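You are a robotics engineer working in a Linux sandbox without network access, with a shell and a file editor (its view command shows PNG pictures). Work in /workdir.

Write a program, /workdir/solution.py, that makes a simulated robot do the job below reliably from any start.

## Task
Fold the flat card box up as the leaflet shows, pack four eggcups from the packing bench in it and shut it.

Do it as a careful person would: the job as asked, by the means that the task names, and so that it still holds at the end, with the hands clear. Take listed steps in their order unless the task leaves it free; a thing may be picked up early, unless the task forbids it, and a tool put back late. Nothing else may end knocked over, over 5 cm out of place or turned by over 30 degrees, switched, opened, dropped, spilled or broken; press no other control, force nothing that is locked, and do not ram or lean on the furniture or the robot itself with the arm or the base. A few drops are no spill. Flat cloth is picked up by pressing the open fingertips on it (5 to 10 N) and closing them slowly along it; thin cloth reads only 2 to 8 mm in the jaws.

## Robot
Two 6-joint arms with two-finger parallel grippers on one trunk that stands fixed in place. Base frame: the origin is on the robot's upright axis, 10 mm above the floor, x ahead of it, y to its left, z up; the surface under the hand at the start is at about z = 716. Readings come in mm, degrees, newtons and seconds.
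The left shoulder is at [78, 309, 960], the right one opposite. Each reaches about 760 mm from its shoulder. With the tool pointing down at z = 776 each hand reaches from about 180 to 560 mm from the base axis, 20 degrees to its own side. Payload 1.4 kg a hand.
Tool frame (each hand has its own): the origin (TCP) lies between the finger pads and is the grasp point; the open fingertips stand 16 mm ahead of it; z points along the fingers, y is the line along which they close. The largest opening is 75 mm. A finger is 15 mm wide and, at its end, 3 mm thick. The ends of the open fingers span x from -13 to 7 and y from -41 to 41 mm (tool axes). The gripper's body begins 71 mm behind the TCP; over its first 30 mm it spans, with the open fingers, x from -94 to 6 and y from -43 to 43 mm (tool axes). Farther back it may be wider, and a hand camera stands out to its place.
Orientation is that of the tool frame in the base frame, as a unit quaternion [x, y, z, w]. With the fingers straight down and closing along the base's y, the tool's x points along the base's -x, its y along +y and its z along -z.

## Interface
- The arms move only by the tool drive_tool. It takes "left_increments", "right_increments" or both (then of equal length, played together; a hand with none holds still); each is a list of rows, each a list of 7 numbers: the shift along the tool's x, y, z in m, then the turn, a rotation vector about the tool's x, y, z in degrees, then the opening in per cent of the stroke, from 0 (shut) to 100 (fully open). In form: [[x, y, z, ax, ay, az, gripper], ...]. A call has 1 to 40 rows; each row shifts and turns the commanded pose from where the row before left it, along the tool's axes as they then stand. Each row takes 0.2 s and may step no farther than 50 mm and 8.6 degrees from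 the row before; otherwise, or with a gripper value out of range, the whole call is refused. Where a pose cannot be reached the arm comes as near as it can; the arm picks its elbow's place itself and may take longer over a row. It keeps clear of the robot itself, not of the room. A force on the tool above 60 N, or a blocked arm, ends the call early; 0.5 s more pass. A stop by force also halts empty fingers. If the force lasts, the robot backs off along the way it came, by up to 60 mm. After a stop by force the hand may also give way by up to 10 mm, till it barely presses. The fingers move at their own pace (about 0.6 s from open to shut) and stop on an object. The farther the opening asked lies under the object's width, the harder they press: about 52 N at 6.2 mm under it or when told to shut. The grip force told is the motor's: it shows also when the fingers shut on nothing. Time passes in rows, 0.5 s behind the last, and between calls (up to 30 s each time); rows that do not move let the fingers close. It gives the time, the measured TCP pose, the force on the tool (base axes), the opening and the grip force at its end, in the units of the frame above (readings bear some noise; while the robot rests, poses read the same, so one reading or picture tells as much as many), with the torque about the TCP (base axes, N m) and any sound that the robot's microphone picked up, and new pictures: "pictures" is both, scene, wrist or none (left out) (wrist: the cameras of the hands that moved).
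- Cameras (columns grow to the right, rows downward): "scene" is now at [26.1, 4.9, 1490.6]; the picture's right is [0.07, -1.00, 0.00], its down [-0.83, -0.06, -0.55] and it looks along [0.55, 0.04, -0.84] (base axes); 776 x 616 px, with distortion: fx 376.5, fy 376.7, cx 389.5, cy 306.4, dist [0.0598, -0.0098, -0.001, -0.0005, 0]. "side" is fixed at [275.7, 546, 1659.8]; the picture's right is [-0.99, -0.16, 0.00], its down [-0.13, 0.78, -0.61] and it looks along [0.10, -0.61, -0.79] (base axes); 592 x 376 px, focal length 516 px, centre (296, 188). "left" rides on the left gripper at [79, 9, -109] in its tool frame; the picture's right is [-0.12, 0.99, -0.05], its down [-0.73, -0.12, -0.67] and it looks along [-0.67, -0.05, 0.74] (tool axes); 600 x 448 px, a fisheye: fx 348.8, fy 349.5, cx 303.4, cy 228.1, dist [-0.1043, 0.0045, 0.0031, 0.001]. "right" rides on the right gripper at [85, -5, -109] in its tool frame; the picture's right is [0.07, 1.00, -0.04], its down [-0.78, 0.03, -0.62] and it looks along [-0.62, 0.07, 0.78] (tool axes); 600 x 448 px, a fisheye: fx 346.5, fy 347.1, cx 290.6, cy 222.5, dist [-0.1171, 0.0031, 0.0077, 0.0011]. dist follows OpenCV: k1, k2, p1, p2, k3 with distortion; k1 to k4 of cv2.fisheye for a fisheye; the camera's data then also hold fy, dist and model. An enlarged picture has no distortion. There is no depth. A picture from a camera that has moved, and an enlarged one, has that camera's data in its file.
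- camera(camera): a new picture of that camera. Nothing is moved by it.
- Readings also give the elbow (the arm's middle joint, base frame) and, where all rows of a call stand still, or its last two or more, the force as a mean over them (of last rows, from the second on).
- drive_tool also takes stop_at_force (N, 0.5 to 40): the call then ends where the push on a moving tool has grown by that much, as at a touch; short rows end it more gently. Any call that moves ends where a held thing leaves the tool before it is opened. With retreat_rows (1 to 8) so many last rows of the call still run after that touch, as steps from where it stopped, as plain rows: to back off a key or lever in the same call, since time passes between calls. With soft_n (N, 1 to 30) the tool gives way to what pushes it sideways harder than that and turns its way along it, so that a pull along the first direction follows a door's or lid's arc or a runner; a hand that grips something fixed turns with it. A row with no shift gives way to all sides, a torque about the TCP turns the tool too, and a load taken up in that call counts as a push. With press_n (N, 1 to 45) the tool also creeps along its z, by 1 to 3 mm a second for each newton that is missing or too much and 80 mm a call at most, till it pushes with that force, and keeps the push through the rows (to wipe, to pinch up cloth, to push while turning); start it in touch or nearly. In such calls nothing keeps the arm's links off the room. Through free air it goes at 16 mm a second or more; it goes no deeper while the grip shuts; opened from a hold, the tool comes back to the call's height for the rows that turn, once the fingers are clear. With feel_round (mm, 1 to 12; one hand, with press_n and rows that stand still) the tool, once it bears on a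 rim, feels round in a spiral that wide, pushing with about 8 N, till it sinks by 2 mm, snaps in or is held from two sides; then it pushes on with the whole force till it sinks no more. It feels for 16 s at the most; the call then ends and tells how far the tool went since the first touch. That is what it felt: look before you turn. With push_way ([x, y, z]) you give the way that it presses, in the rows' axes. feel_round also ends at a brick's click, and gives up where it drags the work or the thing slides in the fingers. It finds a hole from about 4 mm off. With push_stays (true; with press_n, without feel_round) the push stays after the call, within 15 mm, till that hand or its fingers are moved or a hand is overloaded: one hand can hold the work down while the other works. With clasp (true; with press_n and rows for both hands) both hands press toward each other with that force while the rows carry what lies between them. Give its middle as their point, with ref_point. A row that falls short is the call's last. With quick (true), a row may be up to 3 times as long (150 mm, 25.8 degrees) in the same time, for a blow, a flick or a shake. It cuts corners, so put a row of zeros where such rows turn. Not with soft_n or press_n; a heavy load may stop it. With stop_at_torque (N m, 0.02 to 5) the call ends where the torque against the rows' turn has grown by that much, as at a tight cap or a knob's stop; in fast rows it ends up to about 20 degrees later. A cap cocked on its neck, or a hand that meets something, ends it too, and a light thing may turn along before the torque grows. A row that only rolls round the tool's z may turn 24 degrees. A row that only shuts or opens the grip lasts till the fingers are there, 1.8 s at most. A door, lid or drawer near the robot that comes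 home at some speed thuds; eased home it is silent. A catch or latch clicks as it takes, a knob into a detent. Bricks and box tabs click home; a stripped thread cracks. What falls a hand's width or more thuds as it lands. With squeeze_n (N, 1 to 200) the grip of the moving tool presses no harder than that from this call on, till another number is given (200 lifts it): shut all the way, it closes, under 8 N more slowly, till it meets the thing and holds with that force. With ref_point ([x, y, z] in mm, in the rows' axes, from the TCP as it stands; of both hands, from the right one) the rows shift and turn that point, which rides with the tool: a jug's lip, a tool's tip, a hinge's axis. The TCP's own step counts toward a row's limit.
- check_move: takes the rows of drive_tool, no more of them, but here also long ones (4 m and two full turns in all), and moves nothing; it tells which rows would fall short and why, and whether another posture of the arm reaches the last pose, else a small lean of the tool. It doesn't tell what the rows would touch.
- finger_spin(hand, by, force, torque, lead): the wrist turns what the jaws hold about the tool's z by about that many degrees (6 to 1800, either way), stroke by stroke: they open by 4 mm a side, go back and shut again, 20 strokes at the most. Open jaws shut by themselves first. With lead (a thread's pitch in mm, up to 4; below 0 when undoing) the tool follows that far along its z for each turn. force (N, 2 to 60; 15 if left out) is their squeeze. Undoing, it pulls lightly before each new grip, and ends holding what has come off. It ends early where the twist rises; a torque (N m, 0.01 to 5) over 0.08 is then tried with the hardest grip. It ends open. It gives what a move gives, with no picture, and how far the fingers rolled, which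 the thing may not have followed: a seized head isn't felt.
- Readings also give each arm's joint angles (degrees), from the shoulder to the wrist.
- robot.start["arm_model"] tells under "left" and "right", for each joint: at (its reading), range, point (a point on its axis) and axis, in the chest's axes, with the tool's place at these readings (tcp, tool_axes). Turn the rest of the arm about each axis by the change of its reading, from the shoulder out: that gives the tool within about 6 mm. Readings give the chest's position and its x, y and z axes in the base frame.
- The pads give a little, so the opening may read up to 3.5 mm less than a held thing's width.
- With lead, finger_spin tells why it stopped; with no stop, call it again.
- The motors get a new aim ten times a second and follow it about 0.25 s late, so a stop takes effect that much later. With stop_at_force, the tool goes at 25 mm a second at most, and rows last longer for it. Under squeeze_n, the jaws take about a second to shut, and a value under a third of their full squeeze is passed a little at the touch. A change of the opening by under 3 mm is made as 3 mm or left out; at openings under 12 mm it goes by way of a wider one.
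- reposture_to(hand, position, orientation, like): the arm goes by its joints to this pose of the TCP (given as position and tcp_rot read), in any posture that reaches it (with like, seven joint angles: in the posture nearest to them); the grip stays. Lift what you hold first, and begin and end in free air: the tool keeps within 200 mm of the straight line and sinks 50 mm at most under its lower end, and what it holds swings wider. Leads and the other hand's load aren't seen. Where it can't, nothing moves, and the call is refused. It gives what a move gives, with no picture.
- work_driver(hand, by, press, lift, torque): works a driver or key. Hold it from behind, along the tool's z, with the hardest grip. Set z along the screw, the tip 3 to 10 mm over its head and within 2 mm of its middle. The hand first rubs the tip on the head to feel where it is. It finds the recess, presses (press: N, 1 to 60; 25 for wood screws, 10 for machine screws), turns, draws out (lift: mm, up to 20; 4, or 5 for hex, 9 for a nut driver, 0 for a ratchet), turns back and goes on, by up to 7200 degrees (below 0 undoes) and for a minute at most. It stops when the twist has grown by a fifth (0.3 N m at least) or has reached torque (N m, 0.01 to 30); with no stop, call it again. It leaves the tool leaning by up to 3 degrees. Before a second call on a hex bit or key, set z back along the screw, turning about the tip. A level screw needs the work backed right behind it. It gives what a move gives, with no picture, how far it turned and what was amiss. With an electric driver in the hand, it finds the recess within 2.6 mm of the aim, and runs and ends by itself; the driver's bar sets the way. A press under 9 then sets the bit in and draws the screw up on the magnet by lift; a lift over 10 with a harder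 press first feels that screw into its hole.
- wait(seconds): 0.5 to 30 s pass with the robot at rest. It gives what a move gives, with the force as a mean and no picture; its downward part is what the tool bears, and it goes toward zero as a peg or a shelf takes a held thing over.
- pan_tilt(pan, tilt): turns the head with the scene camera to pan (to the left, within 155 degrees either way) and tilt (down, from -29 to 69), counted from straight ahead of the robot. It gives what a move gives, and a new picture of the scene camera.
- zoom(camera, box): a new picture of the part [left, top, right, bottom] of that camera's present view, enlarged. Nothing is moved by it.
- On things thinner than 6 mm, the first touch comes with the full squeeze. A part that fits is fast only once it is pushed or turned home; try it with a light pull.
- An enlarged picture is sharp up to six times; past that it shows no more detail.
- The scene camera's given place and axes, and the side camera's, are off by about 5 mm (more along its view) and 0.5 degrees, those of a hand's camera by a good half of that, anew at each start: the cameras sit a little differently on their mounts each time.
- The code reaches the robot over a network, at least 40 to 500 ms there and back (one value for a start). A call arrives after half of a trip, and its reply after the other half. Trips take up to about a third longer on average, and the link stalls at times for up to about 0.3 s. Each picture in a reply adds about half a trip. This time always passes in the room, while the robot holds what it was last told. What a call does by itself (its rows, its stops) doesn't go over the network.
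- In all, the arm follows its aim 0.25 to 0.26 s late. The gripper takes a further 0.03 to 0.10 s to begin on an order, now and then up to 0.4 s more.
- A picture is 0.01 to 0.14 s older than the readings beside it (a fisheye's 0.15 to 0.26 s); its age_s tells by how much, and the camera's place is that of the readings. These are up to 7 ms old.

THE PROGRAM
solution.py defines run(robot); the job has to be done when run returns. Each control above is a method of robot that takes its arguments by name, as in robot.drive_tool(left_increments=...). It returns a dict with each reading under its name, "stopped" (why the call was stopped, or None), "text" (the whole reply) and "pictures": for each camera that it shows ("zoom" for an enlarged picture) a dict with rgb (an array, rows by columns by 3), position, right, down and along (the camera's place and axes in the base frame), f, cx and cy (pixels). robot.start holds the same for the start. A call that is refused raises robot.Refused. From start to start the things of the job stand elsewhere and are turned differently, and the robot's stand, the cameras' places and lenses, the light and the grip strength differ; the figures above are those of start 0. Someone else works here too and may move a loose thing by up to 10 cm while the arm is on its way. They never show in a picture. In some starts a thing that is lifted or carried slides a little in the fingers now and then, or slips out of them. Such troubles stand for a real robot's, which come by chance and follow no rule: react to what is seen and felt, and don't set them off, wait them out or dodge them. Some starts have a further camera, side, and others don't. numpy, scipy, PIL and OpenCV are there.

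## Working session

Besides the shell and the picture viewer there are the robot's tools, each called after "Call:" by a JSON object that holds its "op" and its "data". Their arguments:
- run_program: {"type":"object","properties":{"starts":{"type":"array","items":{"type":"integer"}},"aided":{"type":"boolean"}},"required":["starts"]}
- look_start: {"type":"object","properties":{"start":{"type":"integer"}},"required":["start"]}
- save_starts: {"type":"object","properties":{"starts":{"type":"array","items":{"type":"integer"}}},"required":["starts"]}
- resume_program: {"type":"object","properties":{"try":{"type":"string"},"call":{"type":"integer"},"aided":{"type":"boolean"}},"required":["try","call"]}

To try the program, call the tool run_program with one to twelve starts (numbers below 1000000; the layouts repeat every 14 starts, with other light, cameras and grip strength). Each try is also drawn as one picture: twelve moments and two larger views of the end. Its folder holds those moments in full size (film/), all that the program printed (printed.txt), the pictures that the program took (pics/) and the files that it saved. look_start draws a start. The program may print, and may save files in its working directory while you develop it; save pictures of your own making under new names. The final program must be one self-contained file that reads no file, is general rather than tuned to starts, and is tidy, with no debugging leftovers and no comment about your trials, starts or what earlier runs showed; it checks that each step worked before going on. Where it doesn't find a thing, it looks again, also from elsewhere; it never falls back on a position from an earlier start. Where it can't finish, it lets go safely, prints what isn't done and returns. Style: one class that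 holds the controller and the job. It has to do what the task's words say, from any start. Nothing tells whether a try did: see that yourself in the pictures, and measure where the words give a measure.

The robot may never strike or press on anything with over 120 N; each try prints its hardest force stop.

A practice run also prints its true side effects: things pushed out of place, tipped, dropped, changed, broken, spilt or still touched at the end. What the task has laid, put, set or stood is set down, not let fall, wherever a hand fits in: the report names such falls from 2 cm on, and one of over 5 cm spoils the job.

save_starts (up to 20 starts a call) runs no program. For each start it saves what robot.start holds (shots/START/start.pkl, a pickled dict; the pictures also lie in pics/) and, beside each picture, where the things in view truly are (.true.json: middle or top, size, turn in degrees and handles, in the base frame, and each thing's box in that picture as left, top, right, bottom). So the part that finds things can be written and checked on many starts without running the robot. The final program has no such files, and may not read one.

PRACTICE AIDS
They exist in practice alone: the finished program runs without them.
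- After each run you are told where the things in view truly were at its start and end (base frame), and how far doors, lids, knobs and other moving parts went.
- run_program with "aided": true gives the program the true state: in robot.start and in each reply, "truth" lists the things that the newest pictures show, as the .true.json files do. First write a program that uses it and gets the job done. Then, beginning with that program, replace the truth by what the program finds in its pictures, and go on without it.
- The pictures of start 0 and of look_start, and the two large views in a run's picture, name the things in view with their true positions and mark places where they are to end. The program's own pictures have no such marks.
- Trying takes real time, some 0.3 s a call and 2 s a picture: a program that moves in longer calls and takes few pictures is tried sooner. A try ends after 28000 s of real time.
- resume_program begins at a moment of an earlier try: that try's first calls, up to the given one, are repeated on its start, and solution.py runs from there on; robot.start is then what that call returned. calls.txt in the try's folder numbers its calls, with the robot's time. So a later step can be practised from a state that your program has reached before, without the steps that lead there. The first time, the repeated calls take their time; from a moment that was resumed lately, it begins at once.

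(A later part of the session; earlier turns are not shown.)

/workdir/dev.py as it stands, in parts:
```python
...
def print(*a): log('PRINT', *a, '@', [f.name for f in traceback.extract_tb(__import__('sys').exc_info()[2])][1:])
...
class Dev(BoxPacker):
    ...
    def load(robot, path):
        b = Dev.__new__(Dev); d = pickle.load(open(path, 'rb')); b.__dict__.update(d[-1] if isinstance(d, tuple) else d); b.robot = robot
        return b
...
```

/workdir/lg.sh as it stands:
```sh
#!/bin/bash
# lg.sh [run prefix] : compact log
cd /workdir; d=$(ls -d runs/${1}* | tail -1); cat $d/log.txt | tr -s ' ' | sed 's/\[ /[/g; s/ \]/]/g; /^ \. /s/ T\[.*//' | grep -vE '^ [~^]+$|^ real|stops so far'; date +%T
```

```bash
cd /workdir && cat src/c_move.py src/b_kin.py
```

```text
    # ------------------------------------------------------------------ motion

    def play(self, tracks, **options):
        """Drives the hands along steps of (joint angles, opening, force), leading friction and load by the aim."""
        for hand, other in OTHER.items():
            if other not in tracks and self.force[other][2] < -10:      # a hand that holds braces against the other
                tracks = {**tracks, other: [(self.goal[other], self.grip[other],
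                                             np.r_[-0.6 * force[:2], self.force[other][2:]])
                                            for _, _, force in tracks[hand]]}
        rows = [(i, row) for i, step in enumerate(zip(*tracks.values())) for row in self.rows(dict(zip(tracks, step)))]
        for first in range(0, len(rows), 40):
            self.call("drive_tool", **options,
                      **{hand + "_increments": [row[hand] for _, row in rows[first:first + 40]] for hand in tracks})
            trouble = self.reply["stopped"] or next((key for key in self.reply if "out of reach" in key), None)
            if trouble:
                for hand in tracks:
                    self.aim[hand], self.goal[hand], self.force[hand] = self.read_pose(hand), self.joints(hand), FREE
                    self.slack[hand] = (self.slack[hand][0] * np.repeat((1, 1, 0), 6), SLACK[1] / 4)
                if "held thing" not in trouble:
                    raise RuntimeError(f"a move was cut short: {trouble}")
                done = rows[min(first + int(re.search(r"\d+", trouble)[0]), len(rows)) - 1][0]
                return self.play({hand: track[done + 1:] or track[-1:] for hand, track in tracks.items()}, **options)

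    def rows(self, step):
        """The robot's rows that take the hands on to a step."""
        moves = {}
        for hand, (q, grip, force) in step.items():
            self.lead[hand] = np.clip(self.lead[hand] + 12 * (q - self.goal[hand]), -1, 1)
            self.goal[hand], self.grip[hand], self.force[hand] = q, grip, force
            told = q + self.slack_slopes(hand, q) @ self.slack[hand][0] + self.give(hand, q, force)
            told = np.clip(told, *(self.model[hand]["range"] + (3, -3)).T)
            (start, was), self.aim[hand] = self.aim[hand], self.chain(hand, told)[:2]
            moves[hand] = (was.T @ (self.aim[hand][0] - start), turn_vector(was.T @ self.aim[hand][1]))
        parts = 1 + int(np.max(np.linalg.norm(list(moves.values()), axis=2) / (49, 8.5)))
        return [{hand: np.r_[shift @ turn(spin * i / parts) / parts / 1000, spin / parts,
                             100 * self.grip[hand] / STROKE].tolist() for hand, (shift, spin) in moves.items()}
                for i in range(parts)]

    def give(self, hand, q, force):
        """How far the joints' aims must lie beyond them for the hand to exert a force."""
        levers = self.levers(hand, q)
        give = levers @ force / STIFFNESS
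        give /= max(1, np.abs(give).max() / GIVE[0], np.linalg.norm(np.radians(give) @ levers[:, :3]) / GIVE[1])
        return give * (1 + FLEX * STIFFNESS)

    def call(self, control, **arguments):
        reply = getattr(self.robot, control)(**arguments)
        self.clicks += "".join(re.findall(r"heard.*", reply["text"])).count("click")
        if "left_position" in reply:
            self.reply = reply
        return reply

    def move(self, ways, pace=20.0, **options):
        """Takes the hands through their lists of ways in straight lines, in step, by pace mm a row."""
        tracks = {hand: [] for hand in ways}
        last = {hand: Way(*self.tip(hand, self.goal[hand]), self.grip[hand], self.force[hand]) for hand in ways}
        for k in range(max(len(w) for w in ways.values())):
            ahead = {hand: w[min(k, len(w) - 1)] for hand, w in ways.items()}
            spins = {hand: turn_vector(last[hand].axes.T @ way.axes) for hand, way in ahead.items()}
            parts = 1 + int(max(max(np.linalg.norm(way.point - last[hand].point) / pace,
                                    np.linalg.norm(spins[hand]) / min(7.0, pace)) for hand, way in ahead.items()))
            for hand, way in ahead.items():
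                old, q = last[hand], tracks[hand][-1][0] if tracks[hand] else self.goal[hand]
                way = way._replace(grip=old.grip if way.grip is None else way.grip)
                for t in np.arange(1, parts + 1) / parts:
                    q, miss = self.solve(hand, old.point + t * (way.point - old.point),
                                         old.axes @ turn(t * spins[hand]), q)
                    if miss > 3:
                        raise RuntimeError(f"the {hand} hand cannot reach {way.point.round()}")
                    tracks[hand].append((q, way.grip, old.force + t * (way.force - old.force)))
                last[hand] = way
        self.play(tracks, **options)

    def swing(self, hand, way):
        """Takes a hand through free air by its joints, without letting it dip."""
        start, (end, miss) = self.goal[hand], self.solve(hand, way.point, way.axes)
        if miss > 3:
            raise RuntimeError(f"the {hand} hand cannot reach {way.point.round()}")
        path = np.linspace(start, end, 3 + int(np.abs((end - start) / [4, 4, 5, 6, 6, 7]).max()))
        poses = [self.tip(hand, q) for q in path]
        heights = np.array([point[2] - self.hang(axes) for point, axes in poses])
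        lifts = np.maximum(np.linspace(heights[0], heights[-1], len(path)) - heights, 0)
        self.play({hand: [(self.solve(hand, point + lift * EZ, axes, q)[0],
                           self.grip[hand] if way.grip is None else way.grip, FREE)
                          for q, (point, axes), lift in zip(path, poses, lifts)][1:]})
        self.gauge_slack(hand)

    def slack_slopes(self, hand, q):
        """How the joints' shortfall in free air grows with their friction, their sag and the aim's offset."""
        _, _, points, pivots, _ = self.chain(hand, q)
        twists = np.vstack([np.radians(np.cross(pivots, (400, 0, 760) - points)).T, pivots.T])
        return np.hstack([np.diag(self.lead[hand]), np.eye(6), np.linalg.inv(twists)])

    def gauge_slack(self, hand):
        """Learns from the shortfall that a move through free air has left."""
        q, (slack, doubt) = self.goal[hand], self.slack[hand]
        slopes, scatter = self.slack_slopes(hand, q), np.linalg.inv(self.levers(hand, q).T) * np.repeat((30, 0.15), 3)
        gain = doubt @ slopes.T @ np.linalg.inv(slopes @ doubt @ slopes.T + scatter @ scatter.T + 0.02 * np.eye(6))
        self.slack[hand] = (slack + gain @ (self.strain(hand) - slopes @ slack),
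                            doubt - gain @ slopes @ doubt + SLACK[1] / 400)

    # ------------------------------------------------------------------ kinematics

    def chain(self, hand, q, flaws=None):
        """TCP and tool axes, then each joint's point and axis and each link's turn, at joint angles q."""
        m = self.model[hand]
        axes, shift, points, pivots, links = np.eye(3), np.zeros(3), [], [], []
        for i, (point, axis) in enumerate(zip(m["point"], m["axis"])):
            points.append(axes @ point + shift)
            pivots.append(axes @ axis)
            links.append(axes)
            step = turn(axis * (q[i] - m["at"][i]))
            if flaws is not None:
                shift = shift + axes @ flaws[i, :3]
                step = turn(flaws[i, 3:]) @ step
            shift, axes = shift + axes @ (point - step @ point), axes @ step
        return axes @ m["tcp"] + shift, axes @ m["axes"], np.array(points), np.array(pivots), links

    def weight_torques(self, hand, q):
        """Roughly what the arm's own weight loads its three pitch joints with, in N m."""
        _, axes, points, pivots, _ = self.chain(hand, q)
        centres = np.array([points[1] + points[2], points[2] + points[3], points[3] + points[5],
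                            2 * points[5] + 40 * axes[:, 2]]) / 2
        weights, outward = np.array([14.0, 10.0, 8.0, 7.0]), skew(pivots[1]) @ EZ
        return np.array([weights[j:] @ ((centres[j:] - points[j + 1]) @ outward) for j in range(3)]) / 1000

    def true_pose(self, hand, q):
        """Where the TCP truly is at readings q, by the estimate of the arm's errors."""
        errors = self.state[ARM[hand]]
        bent = q + errors[:6]
        bent[1:4] += errors[6:9] * self.weight_torques(hand, q)
        return self.chain(hand, bent, errors[9:].reshape(6, 6))[:2]

    def error_slopes(self, hand, q, point):
        """How a point that rides on the tool shifts and turns with each of the arm's errors (6 by 45)."""
        _, _, points, pivots, links = self.chain(hand, q)
        joints = np.vstack([np.radians(np.cross(pivots, point - points)).T, pivots.T])
        blocks = [joints, joints[:, 1:4] * self.weight_torques(hand, q)]
        for origin, link in zip(points, links):
            blocks.append(np.block([[link, -np.radians(skew(point - origin)) @ link], [np.zeros((3, 3)), link]]))
        return np.hstack(blocks)

    def solve(self, hand, point, axes, q=None, pose=None):
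        """The joint angles that put the fingertips at point, with these axes as near as may be, and the miss."""
        m = self.model[hand]
        low, high = (m["range"] + (0 if pose else (4, -4))).T
        if q is None:
            way = bearing(point - m["point"][0])
            roll = (way - bearing(np.cross(axes[:, 1], EZ) - axes[:, 0]) + 180) % 360 - 180
            q = np.array([way * m["axis"][0, 2], 45, 90, 40, 90, np.clip(roll, -110, 110) * m["axis"][0, 2]])
        for _ in range(25):
            tcp, now = (pose or self.true_pose)(hand, q)[:2]
            tip = tcp + now @ TIP
            miss = np.r_[point - tip, 30 * np.radians(turn_vector(axes @ now.T))]
            if np.linalg.norm(miss) < 0.02:
                break
            _, _, points, pivots, _ = self.chain(hand, q)
            slopes = np.vstack([np.cross(pivots, tip - points).T, 30 * pivots.T])
            for _ in range(3):
                step = np.degrees(np.linalg.solve(slopes.T @ slopes + np.eye(6), slopes.T @ miss))
                stuck = np.where(step < 0, q <= low, q >= high) & (step != 0)
                if not stuck.any():
                    break
                slopes[:, stuck] = 0
            last, q = q, np.clip(q + step / max(1, np.abs(step).max() / 25), low, high)
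            if np.abs(q - last).max() < 0.003:
                break
        return q, float(np.linalg.norm(miss))

    def read_pose(self, hand):
        return np.array(self.reply[hand + "_position"]), Rotation.from_quat(self.reply[hand + "_tcp_rot"]).as_matrix()

    def joints(self, hand):
        """The joints' readings, made finer by the reading of the tool's pose."""
        tcp, axes = self.read_pose(hand)
        rough = np.array(self.reply[hand + "_joint angles"])[JOINTS]
        return self.solve(hand, tcp + axes @ TIP, axes, rough, self.chain)[0]

    def posture(self, hand):
        """The joint angles without what the load has added to their readings."""
        return self.joints(hand) - FLEX * STIFFNESS * self.strain(hand)

    def tip(self, hand, q=None):
        """Where the fingertips truly are, and the tool's axes."""
        tcp, axes = self.true_pose(hand, self.posture(hand) if q is None else q)
        return tcp + axes @ TIP, axes

    def levers(self, hand, q):
        tcp, axes, points, pivots, _ = self.chain(hand, q)
        return np.hstack([np.cross(pivots, tcp + axes @ TIP - points), pivots])

    def strain(self, hand):
        """How far each joint is behind what it was told."""
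        q, (tcp, axes) = self.joints(hand), self.aim[hand]
        return self.solve(hand, tcp + axes @ TIP, axes, q, self.chain)[0] - q

    def felt(self, hand):
        """The force that the fingertips exert, from how far the soft joints have given way."""
        q, force = self.joints(hand), self.force[hand]
        give = self.levers(hand, q) / STIFFNESS[:, None]
        more = self.strain(hand) - self.slack_slopes(hand, q) @ self.slack[hand][0] - give @ force
        return force[:3] + np.linalg.lstsq(give[:, :3] / LAG[:, None], more / LAG, rcond=None)[0]

    @staticmethod
    def tool_balls(grip):
        """Balls (x, y, z, radius) that cover a hand in its tool frame: 24 for the gripper, then camera and wrist."""
        finger = [(0, 1, 10, 6), (-3, 2, -2, 8), (-3, 5, -18, 10), (-22, 5, -18, 10), (-6, 10, -36, 13),
                  (-34, 8, -36, 13), (-8, 12, -58, 16), (-44, 12, -58, 16), (-80, 12, -60, 16)]
        return np.array([(x, s * (y + grip / 2), z, r) for s in (1, -1) for x, y, z, r in finger]
                        + [(x, y, -82, 24) for x in (-10, -44, -78) for y in (-27, 27)]
                        + [(87, 0, -120, 24), (50, 0, -122, 12), (25, 0, -122, 12), (0, 0, -122, 12),
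                           (-44, 0, -110, 34), (-44, 0, -145, 34), (-44, 0, -178, 34)], float)

    def hang(self, axes):
        """How far the lowest part of a hand with these axes hangs below the middle of its fingertips."""
        balls = self.tool_balls(STROKE)
        return (balls[:, 3] - (balls[:, :3] - TIP) @ axes[2]).max()

    def balls(self, hand, q, grip, pose=None):
        """Balls that cover the hand and then the arm."""
        tcp, axes, points, pivots, _ = self.chain(hand, q)
        tcp, axes = pose or (tcp, axes)
        tool = self.tool_balls(grip)
        tool[:, :3] = tcp + tool[:, :3] @ axes.T
        neck = tcp + axes @ [-44, 0, -206]
        ahead = pivots[4] * np.sign(pivots[4] @ (points[4] - neck))
        above = np.cross(unit(points[3] - points[2]), pivots[2])
        arm = [(*neck + 30 * ahead, 36), (*neck + 65 * ahead, 40), (*(points[3] + points[4]) / 2, 36)]
        arm += [(*points[3] + t * (points[2] + 60 * above - points[3]), 43) for t in np.linspace(0, 1, 8)]
        arm += [(*points[2] + t * (points[1] - points[2]), 48) for t in np.linspace(0, 1, 7)]
        return np.vstack([tool, arm])

    @staticmethod
    def gap(first, second):
        return (np.linalg.norm(first[:, None, :3] - second[:, :3], axis=2) - first[:, None, 3] - second[:, 3]).min()

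    @staticmethod
    def trunk_gap(balls):
        """How far the hand keeps from the plate that carries the arms."""
        x, _, z, r = balls[:34].T
        return (np.hypot(np.maximum(x - 155, 0), np.maximum(z - 850, 0)) - r).min()
```

```bash
cd /workdir && ./lg.sh 076_start140 | sed -n '/checkpoint tuck_ears/,$p' | cut -c1-230 | head -70; cat runs/076_start140/printed.txt | cut -c1-400 | head
```

```text
== checkpoint tuck_ears call 413 t 1148.8 T[397 -15 717 -1 t0] inner=23.0 flap=26.5? FS=89.8 FFE=86.6 FBE=84.2 FW=24.6? NS=86.9 NFE=86.4 NBE=85.1 NW=27.7?
 . 417 up u -14.9 v 2 z 88.5 Fu -0.3 Fv 0.4 Fz 1.0 g 0.0 40
 . 418 off u 71.7 v 1 z 58.3 Fu 0.5 Fv -0.1 Fz 0.5 g 0.0 40
423 LOOK s162/206 l86/113 [393.4 -9.8 -0.9] err [-3.8 5.4 0.4] front=47(46) inner=22(24) 
 . 426 pinch u 44.6 v 7 z 61.1 Fu 0.3 Fv 0.4 Fz 0.6 g 2.1 48
 . 428 broken u 39.3 v 6 z 45.0 Fu 0.8 Fv -0.2 Fz -0.9 g 2.1 48
 . 429 up u 18.6 v 7 z 72.5 Fu -1.1 Fv 0.0 Fz 0.9 g 2.1 48
 . 430 off u -0.3 v 8 z 101.8 Fu 0.2 Fv 0.6 Fz 1.3 g 59.8 0
434 LOOK s158/205 l126/174 [393.6 -9.6 -0.9] err [-3.6 5.6 0.5] front=47(46) inner=48(48) 
 . 437 s 0 u 28.1 v -14 z 73.1 Fu -1.2 Fv -1.5 Fz 0.3 g 47.7 0
 . 438 s 4 u -21.3 v -9 z 51.5 Fu -1.8 Fv -1.8 Fz -7.5 g 29.0 0
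 >> 439 stopped in row 9 (left hand): the held thing left the tool; the commanded pose is now the measured one
 . 441 shut u -11.1 v -11 z 29.2 Fu 0.2 Fv -0.5 Fz -6.1 g 12.2 28
 . 443 shut u -8.0 v -10 z 14.5 Fu 0.3 Fv -0.0 Fz -4.0 g 9.2 28
 !! gap 10 trunk 68
 !! gap 12 trunk 68
 . 446 stop u -10.1 v 31 z 5.2 Fu 4.3 Fv 0.4 Fz -9.1 g 0.0 40
 . 446 left u 1.1 v -11 z 13.6 Fu -0.7 Fv 0.5 Fz -3.7 g 8.5 29
 . 448 10 u -0.4 v -10 z 50.5 Fu 1.2 Fv 0.4 Fz -13.8 g 0.0 40
 . 449 push 5 u 4.2 v 40 z 5.2 Fu -2.8 Fv 0.5 Fz 4.6 g 0.0 40
 . 449 40 u 11.9 v 21 z 1.3 Fu 3.3 Fv 3.1 Fz -13.1 g 0.0 40
 . 450 push 8 u 10.3 v 40 z 10.0 Fu -2.3 Fv 0.1 Fz 4.7 g 0.0 40
 . 450 40 u 7.2 v 24 z 1.7 Fu 2.7 Fv 2.6 Fz -13.7 g 0.0 41
 . 451 push 11 u 16.5 v 42 z 16.0 Fu -3.0 Fv 0.3 Fz 4.9 g 0.0 40
 . 451 40 u 5.7 v 22 z 2.0 Fu 1.6 Fv 2.6 Fz -14.1 g 0.0 40
 >> 452 left hand out of reach, approached as far as the arm can: row 7 (row 7: the arm would meet the other arm; short by 8.0 mm and 1.0 degrees)
PRINT While trying to raise the front wall and roll the inner wall into its slots: a move was cut short: left hand out of reach, approached as far as the arm can @ ['fold_front', 'latch_hem', 'move', 'play', 'play']
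 !! gap -22 trunk 64
458 LOOK s0/285 [393.6 -9.6 -0.9] err [19.6 -56.6 3.1] LOST
459 LOOK s0/285 [393.6 -9.6 -0.9] err [19.6 -56.6 3.1] LOST
462 LOOK s268/287 [369.4 52. -3.1] err [-4.6 5. 0.9] 
466 LOOK s172/184 [369.4 52.1 -3.1] err [-4.6 4.7 0.8] 
 . 469 s 0 u 25.0 v -6 z 62.7 Fu 1.6 Fv 1.0 Fz 1.0 g 47.9 0
 . 470 s 4 u -25.0 v 1 z 42.8 Fu 0.4 Fv -1.8 Fz -4.7 g 29.8 24
 . 472 shut u -7.9 v 2 z 11.8 Fu 0.5 Fv -1.1 Fz -3.6 g 8.5 32
 !! gap 11 trunk 43
 !! gap 12 trunk 45
 . 475 stop u -3.7 v 35 z 7.8 Fu -1.4 Fv 0.6 Fz -4.3 g 0.0 40
 . 475 left u -6.6 v 2 z 12.0 Fu 0.3 Fv -1.1 Fz -4.0 g 8.4 31
 !! gap 6 trunk 45
 . 477 10 u -10.0 v 9 z 52.0 Fu 1.0 Fv -0.2 Fz -14.3 g 0.0 36
 >> 478 left hand out of reach, approached as far as the arm can: row 8 (row 8: the arm would meet the other arm; short by 12.0 mm and 2.0 degrees)
PRINT While trying to raise the front wall and roll the inner wall into its slots: a move was cut short: left hand out of reach, approached as far as the arm can @ ['fold_front', 'latch_hem', 'move', 'play', 'play']
 !! gap 8 trunk 46
484 LOOK s0/289 [369.4 52.1 -3.1] err [-5.6 -82.9 10.9] rim=30(38) LOST
485 LOOK s0/289 [369.4 52.1 -3.1] err [-5.6 -82.9 10.9] rim=30(38) LOST
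488 LOOK s227/285 [369. 138.7 -12.9] err [-6. 3.7 1.1] rim=31(38) 
492 LOOK s152/191 [368.9 138.9 -12.8] err [-5.7 3.7 0.7] rim=31(38) 
 . 495 s 0 u 26.2 v 17 z 50.9 Fu -3.9 Fv -10.9 Fz -3.4 g 47.6 0
 . 496 s 4 u -24.1 v 21 z 10.9 Fu 4.1 Fv 9.3 Fz 23.6 g 26.3 0
 >> 497 stopped in row 9 (left hand): the held thing left the tool; the commanded pose is now the measured one
 . 499 shut u -13.1 v 22 z 4.5 Fu 0.2 Fv -12.3 Fz -27.5 g 8.8 33
 !! gap 6 trunk 40
 !! gap 7 trunk 46
 . 502 stop u -13.4 v 20 z 4.7 Fu -3.1 Fv 3.3 Fz -5.7 g 0.0 40
 . 502 left u -7.1 v 19 z 3.8 Fu -0.3 Fv -11.0 Fz -24.3 g 8.5 31
 !! gap 3 trunk 46
 . 504 10 u -11.8 v 57 z 39.2 Fu 0.9 Fv -3.7 Fz -21.0 g 0.0 40
 >> 505 left hand out of reach, approached as far as the arm can: row 6 (row 6: the arm would meet the robot's body; short by 14.0 mm and 3.0 degrees)
PRINT While trying to raise the front wall and roll the inner wall into its slots: a move was cut short: left hand out of reach, approached as far as the arm can @ ['fold_front', 'latch_hem', 'move', 'play', 'play']
 !! gap 13 trunk 13
GAVE UP fold_front
03:18:04
```

```bash
cd /workdir && ./lg.sh 076_start143 | sed -n '/checkpoint tuck_ears/,$p' | cut -c1-230 | head -36; for s in 141 144 146; do echo "#### $s"; ./lg.sh 076_start$s | sed -n '/checkpoint tuck_ears/,/checkpoint fold_front/p' | grep -A30 ' s 4 ' | cut -c1-200; done; cat dev.py
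```

```text
== checkpoint tuck_ears call 375 t 1009.9 T[402 -15 720 -1 t0] inner=18.3 flap=21.1? FS=86.2 FFE=84.6 FBE=86.5 FW=21.1? NS=86.0 NFE=84.8 NBE=84.6 NW=18.1?
 . 379 up u -15.1 v -0 z 90.4 Fu -1.5 Fv 0.2 Fz -1.1 g 0.0 37
 . 380 off u 73.8 v -0 z 57.6 Fu -0.6 Fv -0.1 Fz -0.8 g 0.0 37
385 LOOK s162/202 l91/135 [396.9 -8.1 -1.4] err [-4.9 7.1 -0.] front=48(46) inner=19(20) 
 . 388 pinch u 45.8 v 8 z 60.8 Fu -0.1 Fv -0.2 Fz -0.3 g 2.1 52
 . 390 broken u 40.4 v 6 z 44.6 Fu 0.7 Fv 0.3 Fz -0.5 g 2.1 52
 . 391 up u 20.8 v 6 z 71.3 Fu -1.4 Fv 0.4 Fz 1.2 g 2.1 52
 . 392 off u -0.4 v 7 z 101.8 Fu 0.1 Fv 0.8 Fz 2.0 g 60.3 0
396 LOOK s158/202 l109/164 [396.8 -8.2 -1.4] err [-5. 7. -0.] front=47(46) inner=51(49) 
 . 399 s 0 u 28.5 v -13 z 71.4 Fu -0.2 Fv 0.6 Fz -0.3 g 47.1 0
 . 400 s 4 u -24.7 v -13 z 50.5 Fu -1.1 Fv -1.2 Fz -6.7 g 29.1 0
 >> 401 stopped in row 9 (left hand): the held thing left the tool; the commanded pose is now the measured one
 . 403 shut u -9.7 v -16 z 32.7 Fu -0.2 Fv -0.2 Fz -7.0 g 10.7 28
 . 406 stop u -7.7 v 36 z 5.5 Fu 2.5 Fv 0.2 Fz -8.3 g 0.0 38
 . 406 left u 0.2 v -16 z 30.9 Fu -1.4 Fv 0.4 Fz -6.5 g 8.3 30
 . 408 10 u 3.3 v -18 z 57.0 Fu -0.2 Fv 0.1 Fz -17.0 g 0.0 36
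 . 409 push 5 u -4.6 v 37 z 5.0 Fu 3.7 Fv -0.4 Fz 0.3 g 0.0 38
 . 409 40 u 1.2 v -14 z 49.0 Fu -1.0 Fv 0.8 Fz -34.3 g 0.0 36
 . 410 push 8 u -4.2 v 38 z 4.5 Fu 5.2 Fv -0.6 Fz 0.9 g 0.0 38
 . 410 40 u 1.4 v -14 z 49.1 Fu -2.1 Fv 0.8 Fz -34.1 g 0.0 37
 . 411 push 11 u -3.7 v 38 z 4.9 Fu 6.6 Fv -0.5 Fz 1.2 g 0.0 38
 . 411 40 u 1.2 v -14 z 49.1 Fu -3.2 Fv 0.9 Fz -33.8 g 0.0 36
 >> 412 left hand out of reach, approached as far as the arm can: row 7 (row 7: the arm would meet the other arm; short by 7.0 mm and 1.0 degrees)
PRINT While trying to raise the front wall and roll the inner wall into its slots: a move was cut short: left hand out of reach, approached as far as the arm can @ ['fold_front', 'latch_hem', 'move', 'play', 'play']
 !! gap -22 trunk 61
 >> 413 left hand out of reach, approached as far as the arm can: row 1 (row 1: the arm would meet the other arm; short by 5.0 mm and 1.0 degrees)
 !! gap -22 trunk 61
419 LOOK s0/285 [396.8 -8.2 -1.4] err [-15.2 -90.2 12.6] LOST
420 LOOK s0/285 [396.8 -8.2 -1.4] err [-15.2 -90.2 12.6] LOST
423 LOOK s200/293 [406.4 88.2 -14.3] err [-5.6 6.2 -0.3] 
427 LOOK s122/197 [406.2 88.3 -14.2] err [-6. 6.1 0.2] front=51(41) inner=70(58) NBE=83(68) 
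 . 430 s 0 u 27.7 v -2 z 55.5 Fu -0.4 Fv -0.7 Fz 1.1 g 47.6 0
 . 431 s 4 u -22.5 v 3 z 47.0 Fu -0.8 Fv -1.8 Fz -9.4 g 30.4 14
 . 433 shut u -18.9 v 1 z 44.1 Fu 0.7 Fv -2.7 Fz -14.2 g 20.8 28
 . 435 shut u -11.9 v 7 z 1.6 Fu 0.6 Fv -1.4 Fz -5.1 g 13.8 31
 . 437 shut u -6.8 v 7 z 1.9 Fu 0.1 Fv -1.5 Fz -5.3 g 8.6 37
#### 141
 . 434 s 4 u -22.6 v -10 z 50.7 Fu -1.3 Fv -1.2 Fz -6.6 g 28.6 0
 . 436 shut u -8.7 v -13 z 26.5 Fu 0.2 Fv 0.1 Fz -4.3 g 10.1 26
 . 439 stop u -6.6 v 36 z 6.6 Fu 1.6 Fv 0.3 Fz -8.2 g 0.0 38
 . 439 left u -5.7 v -12 z 25.9 Fu -0.0 Fv 0.1 Fz -4.3 g 8.3 27
 . 441 10 u -2.5 v -11 z 57.2 Fu -0.2 Fv -0.1 Fz -17.0 g 0.0 35
 . 442 push 5 u -6.5 v 37 z 8.3 Fu 0.9 Fv 0.1 Fz 1.4 g 0.0 38
 . 442 40 u -2.0 v -7 z 51.4 Fu -1.3 Fv 0.4 Fz -34.6 g 0.0 34
 >> 443 heard: click, click
 . 443 push 8 u -6.4 v 37 z 8.3 Fu 2.4 Fv 0.2 Fz 1.4 g 0.0 38
 . 443 40 u -2.2 v -7 z 51.0 Fu -2.4 Fv 0.4 Fz -34.5 g 0.0 34
 . 445 off u -3.0 v -11 z 71.0 Fu -0.0 Fv -0.2 Fz 0.0 g 0.0 35
== checkpoint fold_front call 445 t 1097.3 T[391 -5 727 -1 t0] front=89.5 rim=81.4 inner=97.7 flap=24.7? FS=89.0 FFE=89.6 FBE=82.3 FW=22.2? NS=89.0 NFE=89.6 NBE=85.3 NW=22.2?
#### 144
 . 434 s 4 u -23.6 v -10 z 49.4 Fu -0.6 Fv -1.0 Fz -6.1 g 29.4 0
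 . 436 shut u -10.2 v -13 z 24.7 Fu 0.5 Fv 0.1 Fz -3.6 g 9.9 27
 . 439 stop u -6.6 v 39 z 7.5 Fu 0.9 Fv 0.2 Fz -8.0 g 0.0 34
 . 439 left u -7.7 v -13 z 24.3 Fu 0.2 Fv 0.1 Fz -3.8 g 8.4 28
 >> 441 heard: click, click
 . 441 10 u -6.6 v -11 z 55.7 Fu 0.3 Fv 0.0 Fz -15.3 g 0.0 35
 . 442 push 5 u -7.2 v 36 z 12.4 Fu 1.0 Fv -0.0 Fz 1.3 g 0.0 34
 . 442 40 u -4.2 v -8 z 51.3 Fu -1.3 Fv 0.4 Fz -33.8 g 0.0 35
 . 444 off u -5.1 v -11 z 70.4 Fu 0.3 Fv -0.1 Fz 1.3 g 0.0 35
== checkpoint fold_front call 444 t 1128.5 T[382 -7 718 0 t0] front=89.4 rim=87.8 inner=91.4 flap=22.0? FS=89.9 FFE=89.6 FBE=86.0 FW=23.3? NS=89.2 NFE=89.6 NBE=86.8 NW=19.7?
#### 146
 . 420 s 4 u -23.1 v -9 z 50.4 Fu -0.5 Fv -1.0 Fz -4.8 g 29.0 0
 . 422 shut u -11.3 v -12 z 35.0 Fu -0.1 Fv -0.9 Fz -8.7 g 11.8 29
 . 424 shut u -7.2 v -10 z 13.1 Fu 0.4 Fv -0.0 Fz -3.4 g 8.3 38
 . 427 stop u -6.7 v 37 z 6.3 Fu 2.0 Fv 0.1 Fz -8.6 g 0.0 43
 . 427 left u -5.8 v -10 z 13.1 Fu 0.2 Fv 0.0 Fz -3.6 g 8.3 37
 . 429 10 u -4.4 v -10 z 55.3 Fu 0.3 Fv 0.1 Fz -15.7 g 0.0 40
 >> 430 heard: click, click
 . 430 push 5 u -6.8 v 37 z 7.1 Fu 1.3 Fv 0.1 Fz 1.0 g 0.0 44
 . 430 40 u -4.3 v -6 z 49.5 Fu -1.0 Fv 0.7 Fz -33.6 g 0.0 40
 . 432 off u -2.5 v -7 z 73.7 Fu 0.1 Fv -0.3 Fz 0.1 g 0.0 40
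== checkpoint fold_front call 432 t 1088.2 T[392 -8 720 0 t0] front=89.4 rim=86.3 inner=92.9 flap=29.1? FS=89.1 FFE=89.6 FBE=83.0 FW=22.5? NS=89.1 NFE=89.6 NBE=85.2 NW=22.6?

import pickle, os, time, traceback
np.set_printoptions(precision=1, suppress=True, linewidth=200)
LOG = open('log.txt', 'a')
import builtins
def log(*a): builtins.print(*a, file=LOG, flush=True)
def print(*a): log('PRINT', *a, '@', [f.name for f in traceback.extract_tb(__import__('sys').exc_info()[2])][1:])
NAMES = {'left side': 'far side', 'right side': 'near side', 'front wall': 'front', 'wall top': 'rim', 'inner wall': 'inner', 'back wall': 'back', 'lid': 'lid', 'lid flap': 'flap',
         'left front ear': 'far front ear', 'right front ear': 'near front ear', 'left back ear': 'far back ear', 'right back ear': 'near back ear', 'left lid wing': 'far wing', 'right lid wing': 'near wing'}
def short(n): return ''.join(w[0] for w in n.split()).upper() if ' ' in n else n
class Dev(BoxPacker):
    ncall = 0; npic = 0
    def call(self, control, **k):
        self.ncall += 1
        r = BoxPacker.call(self, control, **k)
        self.note(r)
        for line in r['text'].split('\n'):
            if not line.startswith(('stops so far', 't:', 'left_', 'right_', 'chest', 'head', 'left joints', 'right joints')) and control not in ('camera', 'zoom'): log('   >>', self.ncall, line[:300])
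        return r
    def note(self, r):
        if not hasattr(self, 'T'): self.T = {}
        self.fresh = set()
        for t in r.get('truth', []):
            if t['name'].startswith('flat'):
                n = NAMES.get(t['name'][14:], t['name'][14:]); self.T[n] = t; self.fresh.add(n)
    def truth(self, *names):
        if '' not in self.T: return ''
        b = self.T['']
        return 'T[%d %d %d %d t%d] ' % (*b['centre'], b['yaw'] % 360 - 180, b['tilt']) + ' '.join('%s=%.1f%s' % (short(n), self.T[n]['now'], '' if n in self.fresh else '?') for n in (names or CREASES) if n in self.T and (names or abs(self.T[n]['now']) > 1))
    def choose(self, hand, options, ways, *a):
        o = BoxPacker.choose(self, hand, options, ways, *a); who = traceback.extract_stack()[-2].name
        if who != 'best':
            m = self.margin(hand, ways(o), self.obstacles(), *a[1:])
            if m < 0: log('   choose', who, hand, o if not isinstance(o, np.ndarray) else '', 'room %.0f' % m, ' '.join('%s%.0f' % p for p in zip(('joint', 'elbow', 'bench', 'box', 'trunk', 'arm'), self.rooms) if p[1] < 6))
        return o
    fits = ()
    def fit(self, p, *a):
        r = BoxPacker.fit(self, p, *a)
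        self.fits = (*self.fits, '%s%d/%d' % (p['camera'][0], *r))
        return r
    def calibrate(self, hand, spots):
        self.fits = (); BoxPacker.calibrate(self, hand, spots); log(self.ncall, 'cal', *self.fits, self.state[BOX], self.truth('lid'))
    def measure(self, cameras, folds):
        self.fits = (); n = self.ncall; pickle.dump(([p['n'] for p in cameras], folds, self.dump()), open('m%03d.pkl' % n, 'wb'))
        self.fresh = set().union(*[p['fresh'] for p in cameras])
        r = BoxPacker.measure(self, cameras, folds)
        d = (self.state[BOX[[0, 1, 3]]] - truebox(self)) if self.fresh and '' in self.T else ''
        pickle.dump((self.T, self.fresh), open('t%03d.pkl' % n, 'wb'))
        log(n, 'LOOK', *self.fits[-len(cameras):], self.state[BOX[[0, 1, 3]]], 'err', d, *['%s=%.0f(%s)' % (short(k), self.state[FOLD[k]], '%.0f' % self.T[k]['now'] if k in self.fresh else '') for k in CREASES if k in folds or (k in self.fresh and abs(self.T[k]['now'] - self.state[FOLD[k]]) > 6)], '' if r else 'LOST')
        return r
    def carry(self, cup, place):
        r = BoxPacker.carry(self, cup, place); log(self.ncall, 'carry', cup[:2], place[:2], r); return r
    def drag(self, place):
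        log(self.ncall, 'drag', np.array(place)); BoxPacker.drag(self, place)
    def gauge_mount(self, hand):
        BoxPacker.gauge_mount(self, hand); log('   mount', hand, self.state[MOUNT[hand]])
    def tell(self, tag, hand, *names):
        log(self.ncall, tag, hand[0], self.local(self.tip(hand)[0]), 'F', turn(-self.state[BOX[3]] * EZ) @ self.felt(hand), self.truth(*names))
    watch = (); tags = ()
    def pad(self, tag, hand, crease, out, side=1):
        if self.watch and tag.split()[0] in self.tags: self.shoot(hand, None if tag == 'L' else (160, 90, 440, 300))
        q = self.joints(hand); L = self.levers(hand, q); Wr = np.linalg.solve(L / STIFFNESS[:, None], self.strain(hand) - self.slack_slopes(hand, q) @ self.slack[hand][0])
        p, A = self.tip(hand); o = heading(out + self.state[BOX[3]])
        p = self.local(p + A[:, 1] * np.sign(A[:, 1] @ o) * side * self.reply[hand + '_opening'] / 2 - A[:, 0] * np.clip(60 * A[2, 0], -7, 6)) - np.r_[crease, 0]; F = self.felt(hand)
        log('    .', self.ncall, tag, 'u %.1f v %.0f z %.1f Fu %.1f Fv %.1f Fz %.1f' % (p @ heading(out), p @ heading(out + 90), p[2], F @ o, F @ np.cross(EZ, o), F[2]), 'g %.1f %.0f' % (self.reply[hand + '_opening'], self.reply[hand + '_grasp_force']), self.truth(*self.watch) if self.fresh else '')
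    def shoot(self, camera, box=None, head=None):
        p = BoxPacker.shoot(self, camera, box, head); p.update(n=self.ncall, fresh=self.fresh)
        cv2.imwrite('p%03d_%s.jpg' % (self.ncall, camera), p['rgb'][..., ::-1], [1, 95])
        pickle.dump((dict(p, rgb=None, red=None), self.dump()), open('p%03d.pkl' % self.ncall, 'wb'))
        return p
    def dump(self): return {k: ({a: b for a, b in v.items() if a not in ('pictures', 'rgb', 'red')} if k in ('reply', 'scene') else v) for k, v in self.__dict__.items() if k not in ('robot', 'last')}
    def save(self, tag):
        pickle.dump(self.dump(), open('ck_%s.pkl' % tag, 'wb')); log('== checkpoint', tag, 'call', self.ncall, 't', self.reply['t'], self.truth())
    @staticmethod
    def load(robot, path):
        b = Dev.__new__(Dev); d = pickle.load(open(path, 'rb')); b.__dict__.update(d[-1] if isinstance(d, tuple) else d); b.robot = robot
        return b
    def play(self, tracks, **o):
        n = len(next(iter(tracks.values()))); g = 999; tg = 999
        for k in list(range(0, n, 3)) + [n - 1]:
            B = [self.balls(h, *(tracks[h][k][:2] if h in tracks else (self.goal[h], self.grip[h]))) for h in HANDS]
            g = min(g, self.gap(*B)); tg = min(tg, *map(self.trunk_gap, B))
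        if g < 15 or tg < 12: log('   !! gap %.0f trunk %.0f' % (g, tg))
        BoxPacker.play(self, tracks, **o)
def run(robot):
    try: main(robot)
    except Exception: log(traceback.format_exc(limit=-4))
```

```bash
cd /workdir && sed -n 1,110p src/a_base.py
```

```text
"""Fold a flat mailer box as its leaflet shows, pack four eggcups in it and shut it.

Lengths are in mm, angles in degrees, forces in N.  The box frame has its origin on the bench under the
middle of the box's floor, X across the box (away from the robot), Y toward the front wall and Z up.
"""
import re
from collections import namedtuple
from contextlib import suppress
from itertools import product

import cv2
import numpy as np
from scipy.ndimage import map_coordinates
from scipy.spatial.distance import cdist
from scipy.spatial.transform import Rotation

EX, EY, EZ = np.eye(3)
HANDS = ("left", "right")
OTHER = {"left": "right", "right": "left"}

# The arms.
JOINTS = [0, 1, 3, 4, 5, 6]                              # the readings that belong to real joints
STIFFNESS = np.radians([80, 80, 80, 10, 10, 10]) * 1000  # N mm per degree
FLEX = np.array([0.03, 0.03, 0.06, 0.45, 0.55, 0.55]) / 1000  # degrees per N mm that the readings don't show
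GIVE = (22.0, 183.0)                                     # the most that a joint and the tool are made to give way
LAG = np.array([0.2, 0.7, 0.45, 0.3, 0.33, 0.3])         # how far friction keeps a joint behind its aim
SLACK = (np.r_[LAG, np.zeros(12)],                       # friction, sag and the aim's offset, with their doubt
         np.diag(np.r_[LAG / 2, LAG / 2, 4, 4, 4, 0.5, 0.5, 0.5] ** 2))
TIP = np.array([0.0, 0.0, 16.0])                         # between the fingertips, in the tool frame
STROKE = 75.0
SAFE = 75.0                                              # the height at which a hand clears all things
PRESS = 35.0
MOMENT, KEEP = 145.0, 0.55
CUP_HEIGHT, CUP_RADIUS = 34.0, 25.5

# A place on a hand's way: fingertips, tool axes, opening, and the force and torque to be exerted there.
FREE = np.zeros(6)
Way = namedtuple("Way", "point axes grip force", defaults=(None, FREE))

# The flat blank.  Each panel: parent, a point of its crease, the crease's direction and its outline.
THICK = 3.0
PANELS = {
    "floor": (None, (0, 0), (1, 0), [(-81.5, -86.5), (81.5, -86.5), (81.5, 86.5), (-81.5, 86.5)]),
    "front": ("floor", (0, 86.5), (1, 0), [(-82, 86.5), (82, 86.5), (82, 138), (-82, 138)]),
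    "rim": ("front", (0, 138), (1, 0), [(-78.5, 138), (78.5, 138), (78.5, 144.5), (-78.5, 144.5)]),
    "inner": ("rim", (0, 144.5), (1, 0), [(-78.5, 144.5), (78.5, 144.5), (75.3, 191.4), (61, 191.4), (59.5, 194.2),
                                          (29, 194.2), (27.5, 191.4), (-27.5, 191.4), (-29, 194.2),
                                          (-59.5, 194.2), (-61, 191.4), (-75.3, 191.4)]),
    "back": ("floor", (0, -86.5), (-1, 0), [(81, -86.5), (-81, -86.5), (-81, -137), (81, -137)]),
    "lid": ("back", (0, -137), (-1, 0), [(76.7, -137), (-76.7, -137), (-76.7, -299), (76.7, -299)]),
    "flap": ("lid", (0, -299), (-1, 0), [(71, -299), (-71, -299), (-60, -339), (60, -339)]),
}
for _name, _s in (("far", 1), ("near", -1)):
    for _part, _parent, _pivot, _axis, _outline in (
            ("side", "floor", (81.5, 0), (0, -_s), [(81.5, 83), (81.5, -83), (131.7, -83), (131.7, 83)]),
            ("front ear", _name + " side", (107, 83), (1, 0),
             [(84, 83), (129.7, 83), (129.7, 122), (119.7, 141.4), (84, 141.4)]),
            ("back ear", _name + " side", (107, -83), (-1, 0),
             [(129.7, -83), (84, -83), (84, -141), (119.5, -141), (129.7, -121.5)]),
            ("wing", "lid", (77, -216), (0, -_s), [(77, -143), (77, -290.5), (118.6, -273.7), (118.6, -189),
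                                                   (103, -161), (94, -151), (86, -145.5)])):
        PANELS[f"{_name} {_part}"] = (_parent, (_s * _pivot[0], _pivot[1]), _axis,
                                      [(_s * x, y) for x, y in _outline][::_s])
RAISED = 11                                              # the angle from which on a finger gets behind a panel
CREASES = list(PANELS)[1:]
FLAPS = {"far side": (0, 50.2), "near side": (180, 50.2), "far wing": (0, 41.6), "near wing": (180, 41.6),
         "inner": (90, 53.4), "flap": (-90, 40.0)}       # which way the free panels point, and their widths
SLOTS = [[(s * x, y) for x, y in [(26.5, 76.5), (26.5, 81.2), (62.2, 81.2), (62.2, 76.5)]][::s] for s in (1, -1)]

MAP_ORIGIN = np.array([120.0, -850.0])                   # the corner of the view of the bench from above

# Where each unknown stands in the estimate.
ARM = {"left": np.arange(0, 45), "right": np.arange(45, 90)}
MOUNT = {"left": np.arange(90, 96), "right": np.arange(96, 102), "scene": np.arange(102, 108)}
BOX = np.arange(108, 112)                                # x, y, the bench's height, the turn
FOLD = {name: 112 + i for i, name in enumerate(CREASES)}
JITTER = 112 + len(CREASES) + np.arange(6)               # what is amiss with one picture's pose alone
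UNKNOWNS = JITTER[-1] + 1


def unit(v):
    v = np.asarray(v, float)
    return v / np.maximum(np.linalg.norm(v, axis=-1, keepdims=True), 1e-12)


def skew(v):
    return np.array([[0, -v[2], v[1]], [v[2], 0, -v[0]], [-v[1], v[0], 0]])


def turn(vector):
    """The rotation matrix of a rotation vector."""
    angle = float(np.sqrt(np.dot(vector, vector)))
    if angle < 1e-9:
        return np.eye(3)
    k, t = skew(np.asarray(vector) / angle), np.radians(angle)
    return np.eye(3) + np.sin(t) * k + (1 - np.cos(t)) * k @ k


def turn_vector(matrix):
    return np.degrees(Rotation.from_matrix(matrix).as_rotvec())


def heading(angle):
    return np.array([np.cos(np.radians(angle)), np.sin(np.radians(angle)), 0.0])


def bearing(v):
    return float(np.degrees(np.arctan2(v[1], v[0])))
```

```bash
cd /workdir && grep -h "out of reach" runs/*/log.txt | cut -c1-330 | awk '!s[substr($0,12,60)]++' | head -20; ./py - <<'E'
import pickle,glob
d=pickle.load(open('runs/076_start143/ck_tuck_ears.pkl','rb'))
print(d['reply']['text'])
E
sed -n '410,416p' runs/076_start143/calls.txt | cut -c1-300
```

```text
   >> 4 left hand out of reach, approached as far as the arm can: row 10 (row 10: the arm would meet the other arm; short by 5.0 mm and 1.0 degrees)
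   >> 47 left hand out of reach, approached as far as the arm can: row 17 (row 17: the arm would meet the other arm; short by 36.0 mm and 3.0 degrees)
RuntimeError: a move was cut short: left hand out of reach, approached as far as the arm can
   >> 180 right hand out of reach, approached as far as the arm can: row 4 (row 4: the arm would meet the robot's body; short by 13.0 mm and 3.0 degrees)
RuntimeError: a move was cut short: right hand out of reach, approached as far as the arm can
   >> 299 left hand out of reach, approached as far as the arm can: row 1 (row 1: the arm can't take that pose from this posture; short by 0.0 mm and 4.0 degrees)
PRINT While folding the far wing: a move was cut short: right hand out of reach, approached as far as the arm can @ ['<lambda>', 'bend', 'move', 'play', 'play']
PRINT While trying to fold the lid's wings and flap: a move was cut short: right hand out of reach, approached as far as the arm can @ ['fold_lid', 'fold', 'let_go', 'retire', 'rise', 'move', 'play', 'play']
PRINT While folding the near wing: a move was cut short: right hand out of reach, approached as far as the arm can @ ['act', 'prise', 'move', 'play', 'play']
PRINT While folding the back: a move was cut short: left hand out of reach, approached as far as the arm can @ ['pin', 'hold', 'move', 'play', 'play']
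PRINT While trying to raise the back wall: a move was cut short: left hand out of reach, approached as far as the arm can @ ['lift_lid', 'fold', 'let_go', 'retire', 'rise', 'move', 'play', 'play']
PRINT While trying to fold the back wall: a move was cut short: left hand out of reach, approached as far as the arm can @ ['fold_back', 'lift_lid', 'fold', 'let_go', 'retire', 'swing', 'play', 'play']
PRINT While trying to raise the front wall and roll the inner wall into its slots: a move was cut short: left hand out of reach, approached as far as the arm can @ ['fold_front', 'latch_hem', 'move', 'play', 'play']
PRINT While folding the far side: a move was cut short: right hand out of reach, approached as far as the arm can @ ['act', 'prise', 'move', 'play', 'play']
PRINT While trying to slide the blank between the hands: a move was cut short: right hand out of reach, approached as far as the arm can @ ['fetch_blank', 'break_crease', 'fold', 'let_go', 'retire', 'swing', 'play', 'play']
t: 1009.9
left_position: [206.5, 570.4, 967.9]
left_tcp_rot: [-0.5, 0.865, -0.002, 0.027]
left_contact_force: [1.7, 2.9, 1.6]
left_wrist_torque: [0.02, 0.01, -0.03]
left_opening: 74.9
left_grasp_force: 0.0
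left_joint angles: [-62.3, 15.1, 0.0, 89.8, 72.6, 88.1, -2.1]
left_elbow: [101.1, 378.9, 1214.9]
right_position: [379.0, -45.7, 725.5]
right_tcp_rot: [0.074, 0.959, 0.263, 0.076]
right_contact_force: [0.6, -1.3, 27.9]
right_wrist_torque: [0.26, -0.02, -0.02]
right_opening: 0.0
right_grasp_force: 37.8
right_joint angles: [26.3, 43.7, 0.0, 117.3, -5.3, 68.8, 39.8]
right_elbow: [240.9, -210.0, 1151.0]
left joints allow a turn about the tool's z of: [120.0, -120.0]
right joints allow a turn about the tool's z of: [80.0, -160.0]
chest position: [-0.3, 0.0, 960.0]
chest axes: [[1.0, 0.0, 0.0004], [0.0, 1.0, 0.0], [-0.0004, 0.0, 1.0]]
head pan, tilt: [0.0, 62.0]
410 1128.8 s drive_tool
411 1131.3 s drive_tool
412 1133.5 s drive_tool
413 1134.6 s drive_tool
414 1136.6 s drive_tool
415 1142.6 s drive_tool
416 1144.9 s drive_tool
```

```bash
cd /workdir && cp solution.py tmp/sol_dev_076.py && cat build.sh && cat > solution.py <<'E'
def run(robot):
    def show(tag, r):
        print(tag, [l for l in r['text'].split('\n') if not l.startswith(('chest','head','left joints','right joints','left_el','right_el','left_wr','right_wr','left_op','right_op','left_gr','right_gr','left_j','right_j','left_tcp','right_tcp'))])
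    z=[0,0,0,0,0,0,0]
    r=robot.check_move(right_increments=[[0,0,0.01,0,0,0,0]]); print(r)
    r=robot.check_move(right_increments=[[-1.0,0,0.0,0,0,0,0]]); print(r)
    show('down', robot.drive_tool(right_increments=[[0,0,0.01,0,0,0,0]]*24+[z]*2))
    r=robot.check_move(right_increments=[[0,0,2.0,0,0,0,0]]); print(r)
    r=robot.check_move(right_increments=[[0,0,-2.0,0,0,0,0]]); print(r)
    show('roll', robot.drive_tool(right_increments=[[0,0,0,0,0,8,0]]*20+[z]*2))
    show('wait', robot.wait(seconds=1))
    show('zero', robot.drive_tool(right_increments=[z]*3))
    r=robot.drive_tool(right_increments=[z]*3); show('zero', r)
    try:
        show('repost', robot.reposture_to(hand='right', position=r['right_position'], orientation=r['right_tcp_rot'], like=r['right_joint angles']))
    except robot.Refused as e: print('refused', e)
    show('zero', robot.drive_tool(right_increments=[z]*3))
    show('up', robot.drive_tool(right_increments=[[0,0,-0.01,0,0,0,0]]*10))
E
```

```text
#!/bin/bash
cd /workdir; cat src/[a-y]_*.py dev.py $1 > solution.py; cat src/[a-y]_*.py > core.py; python3 -c "import ast;ast.parse(open('solution.py').read())"
```

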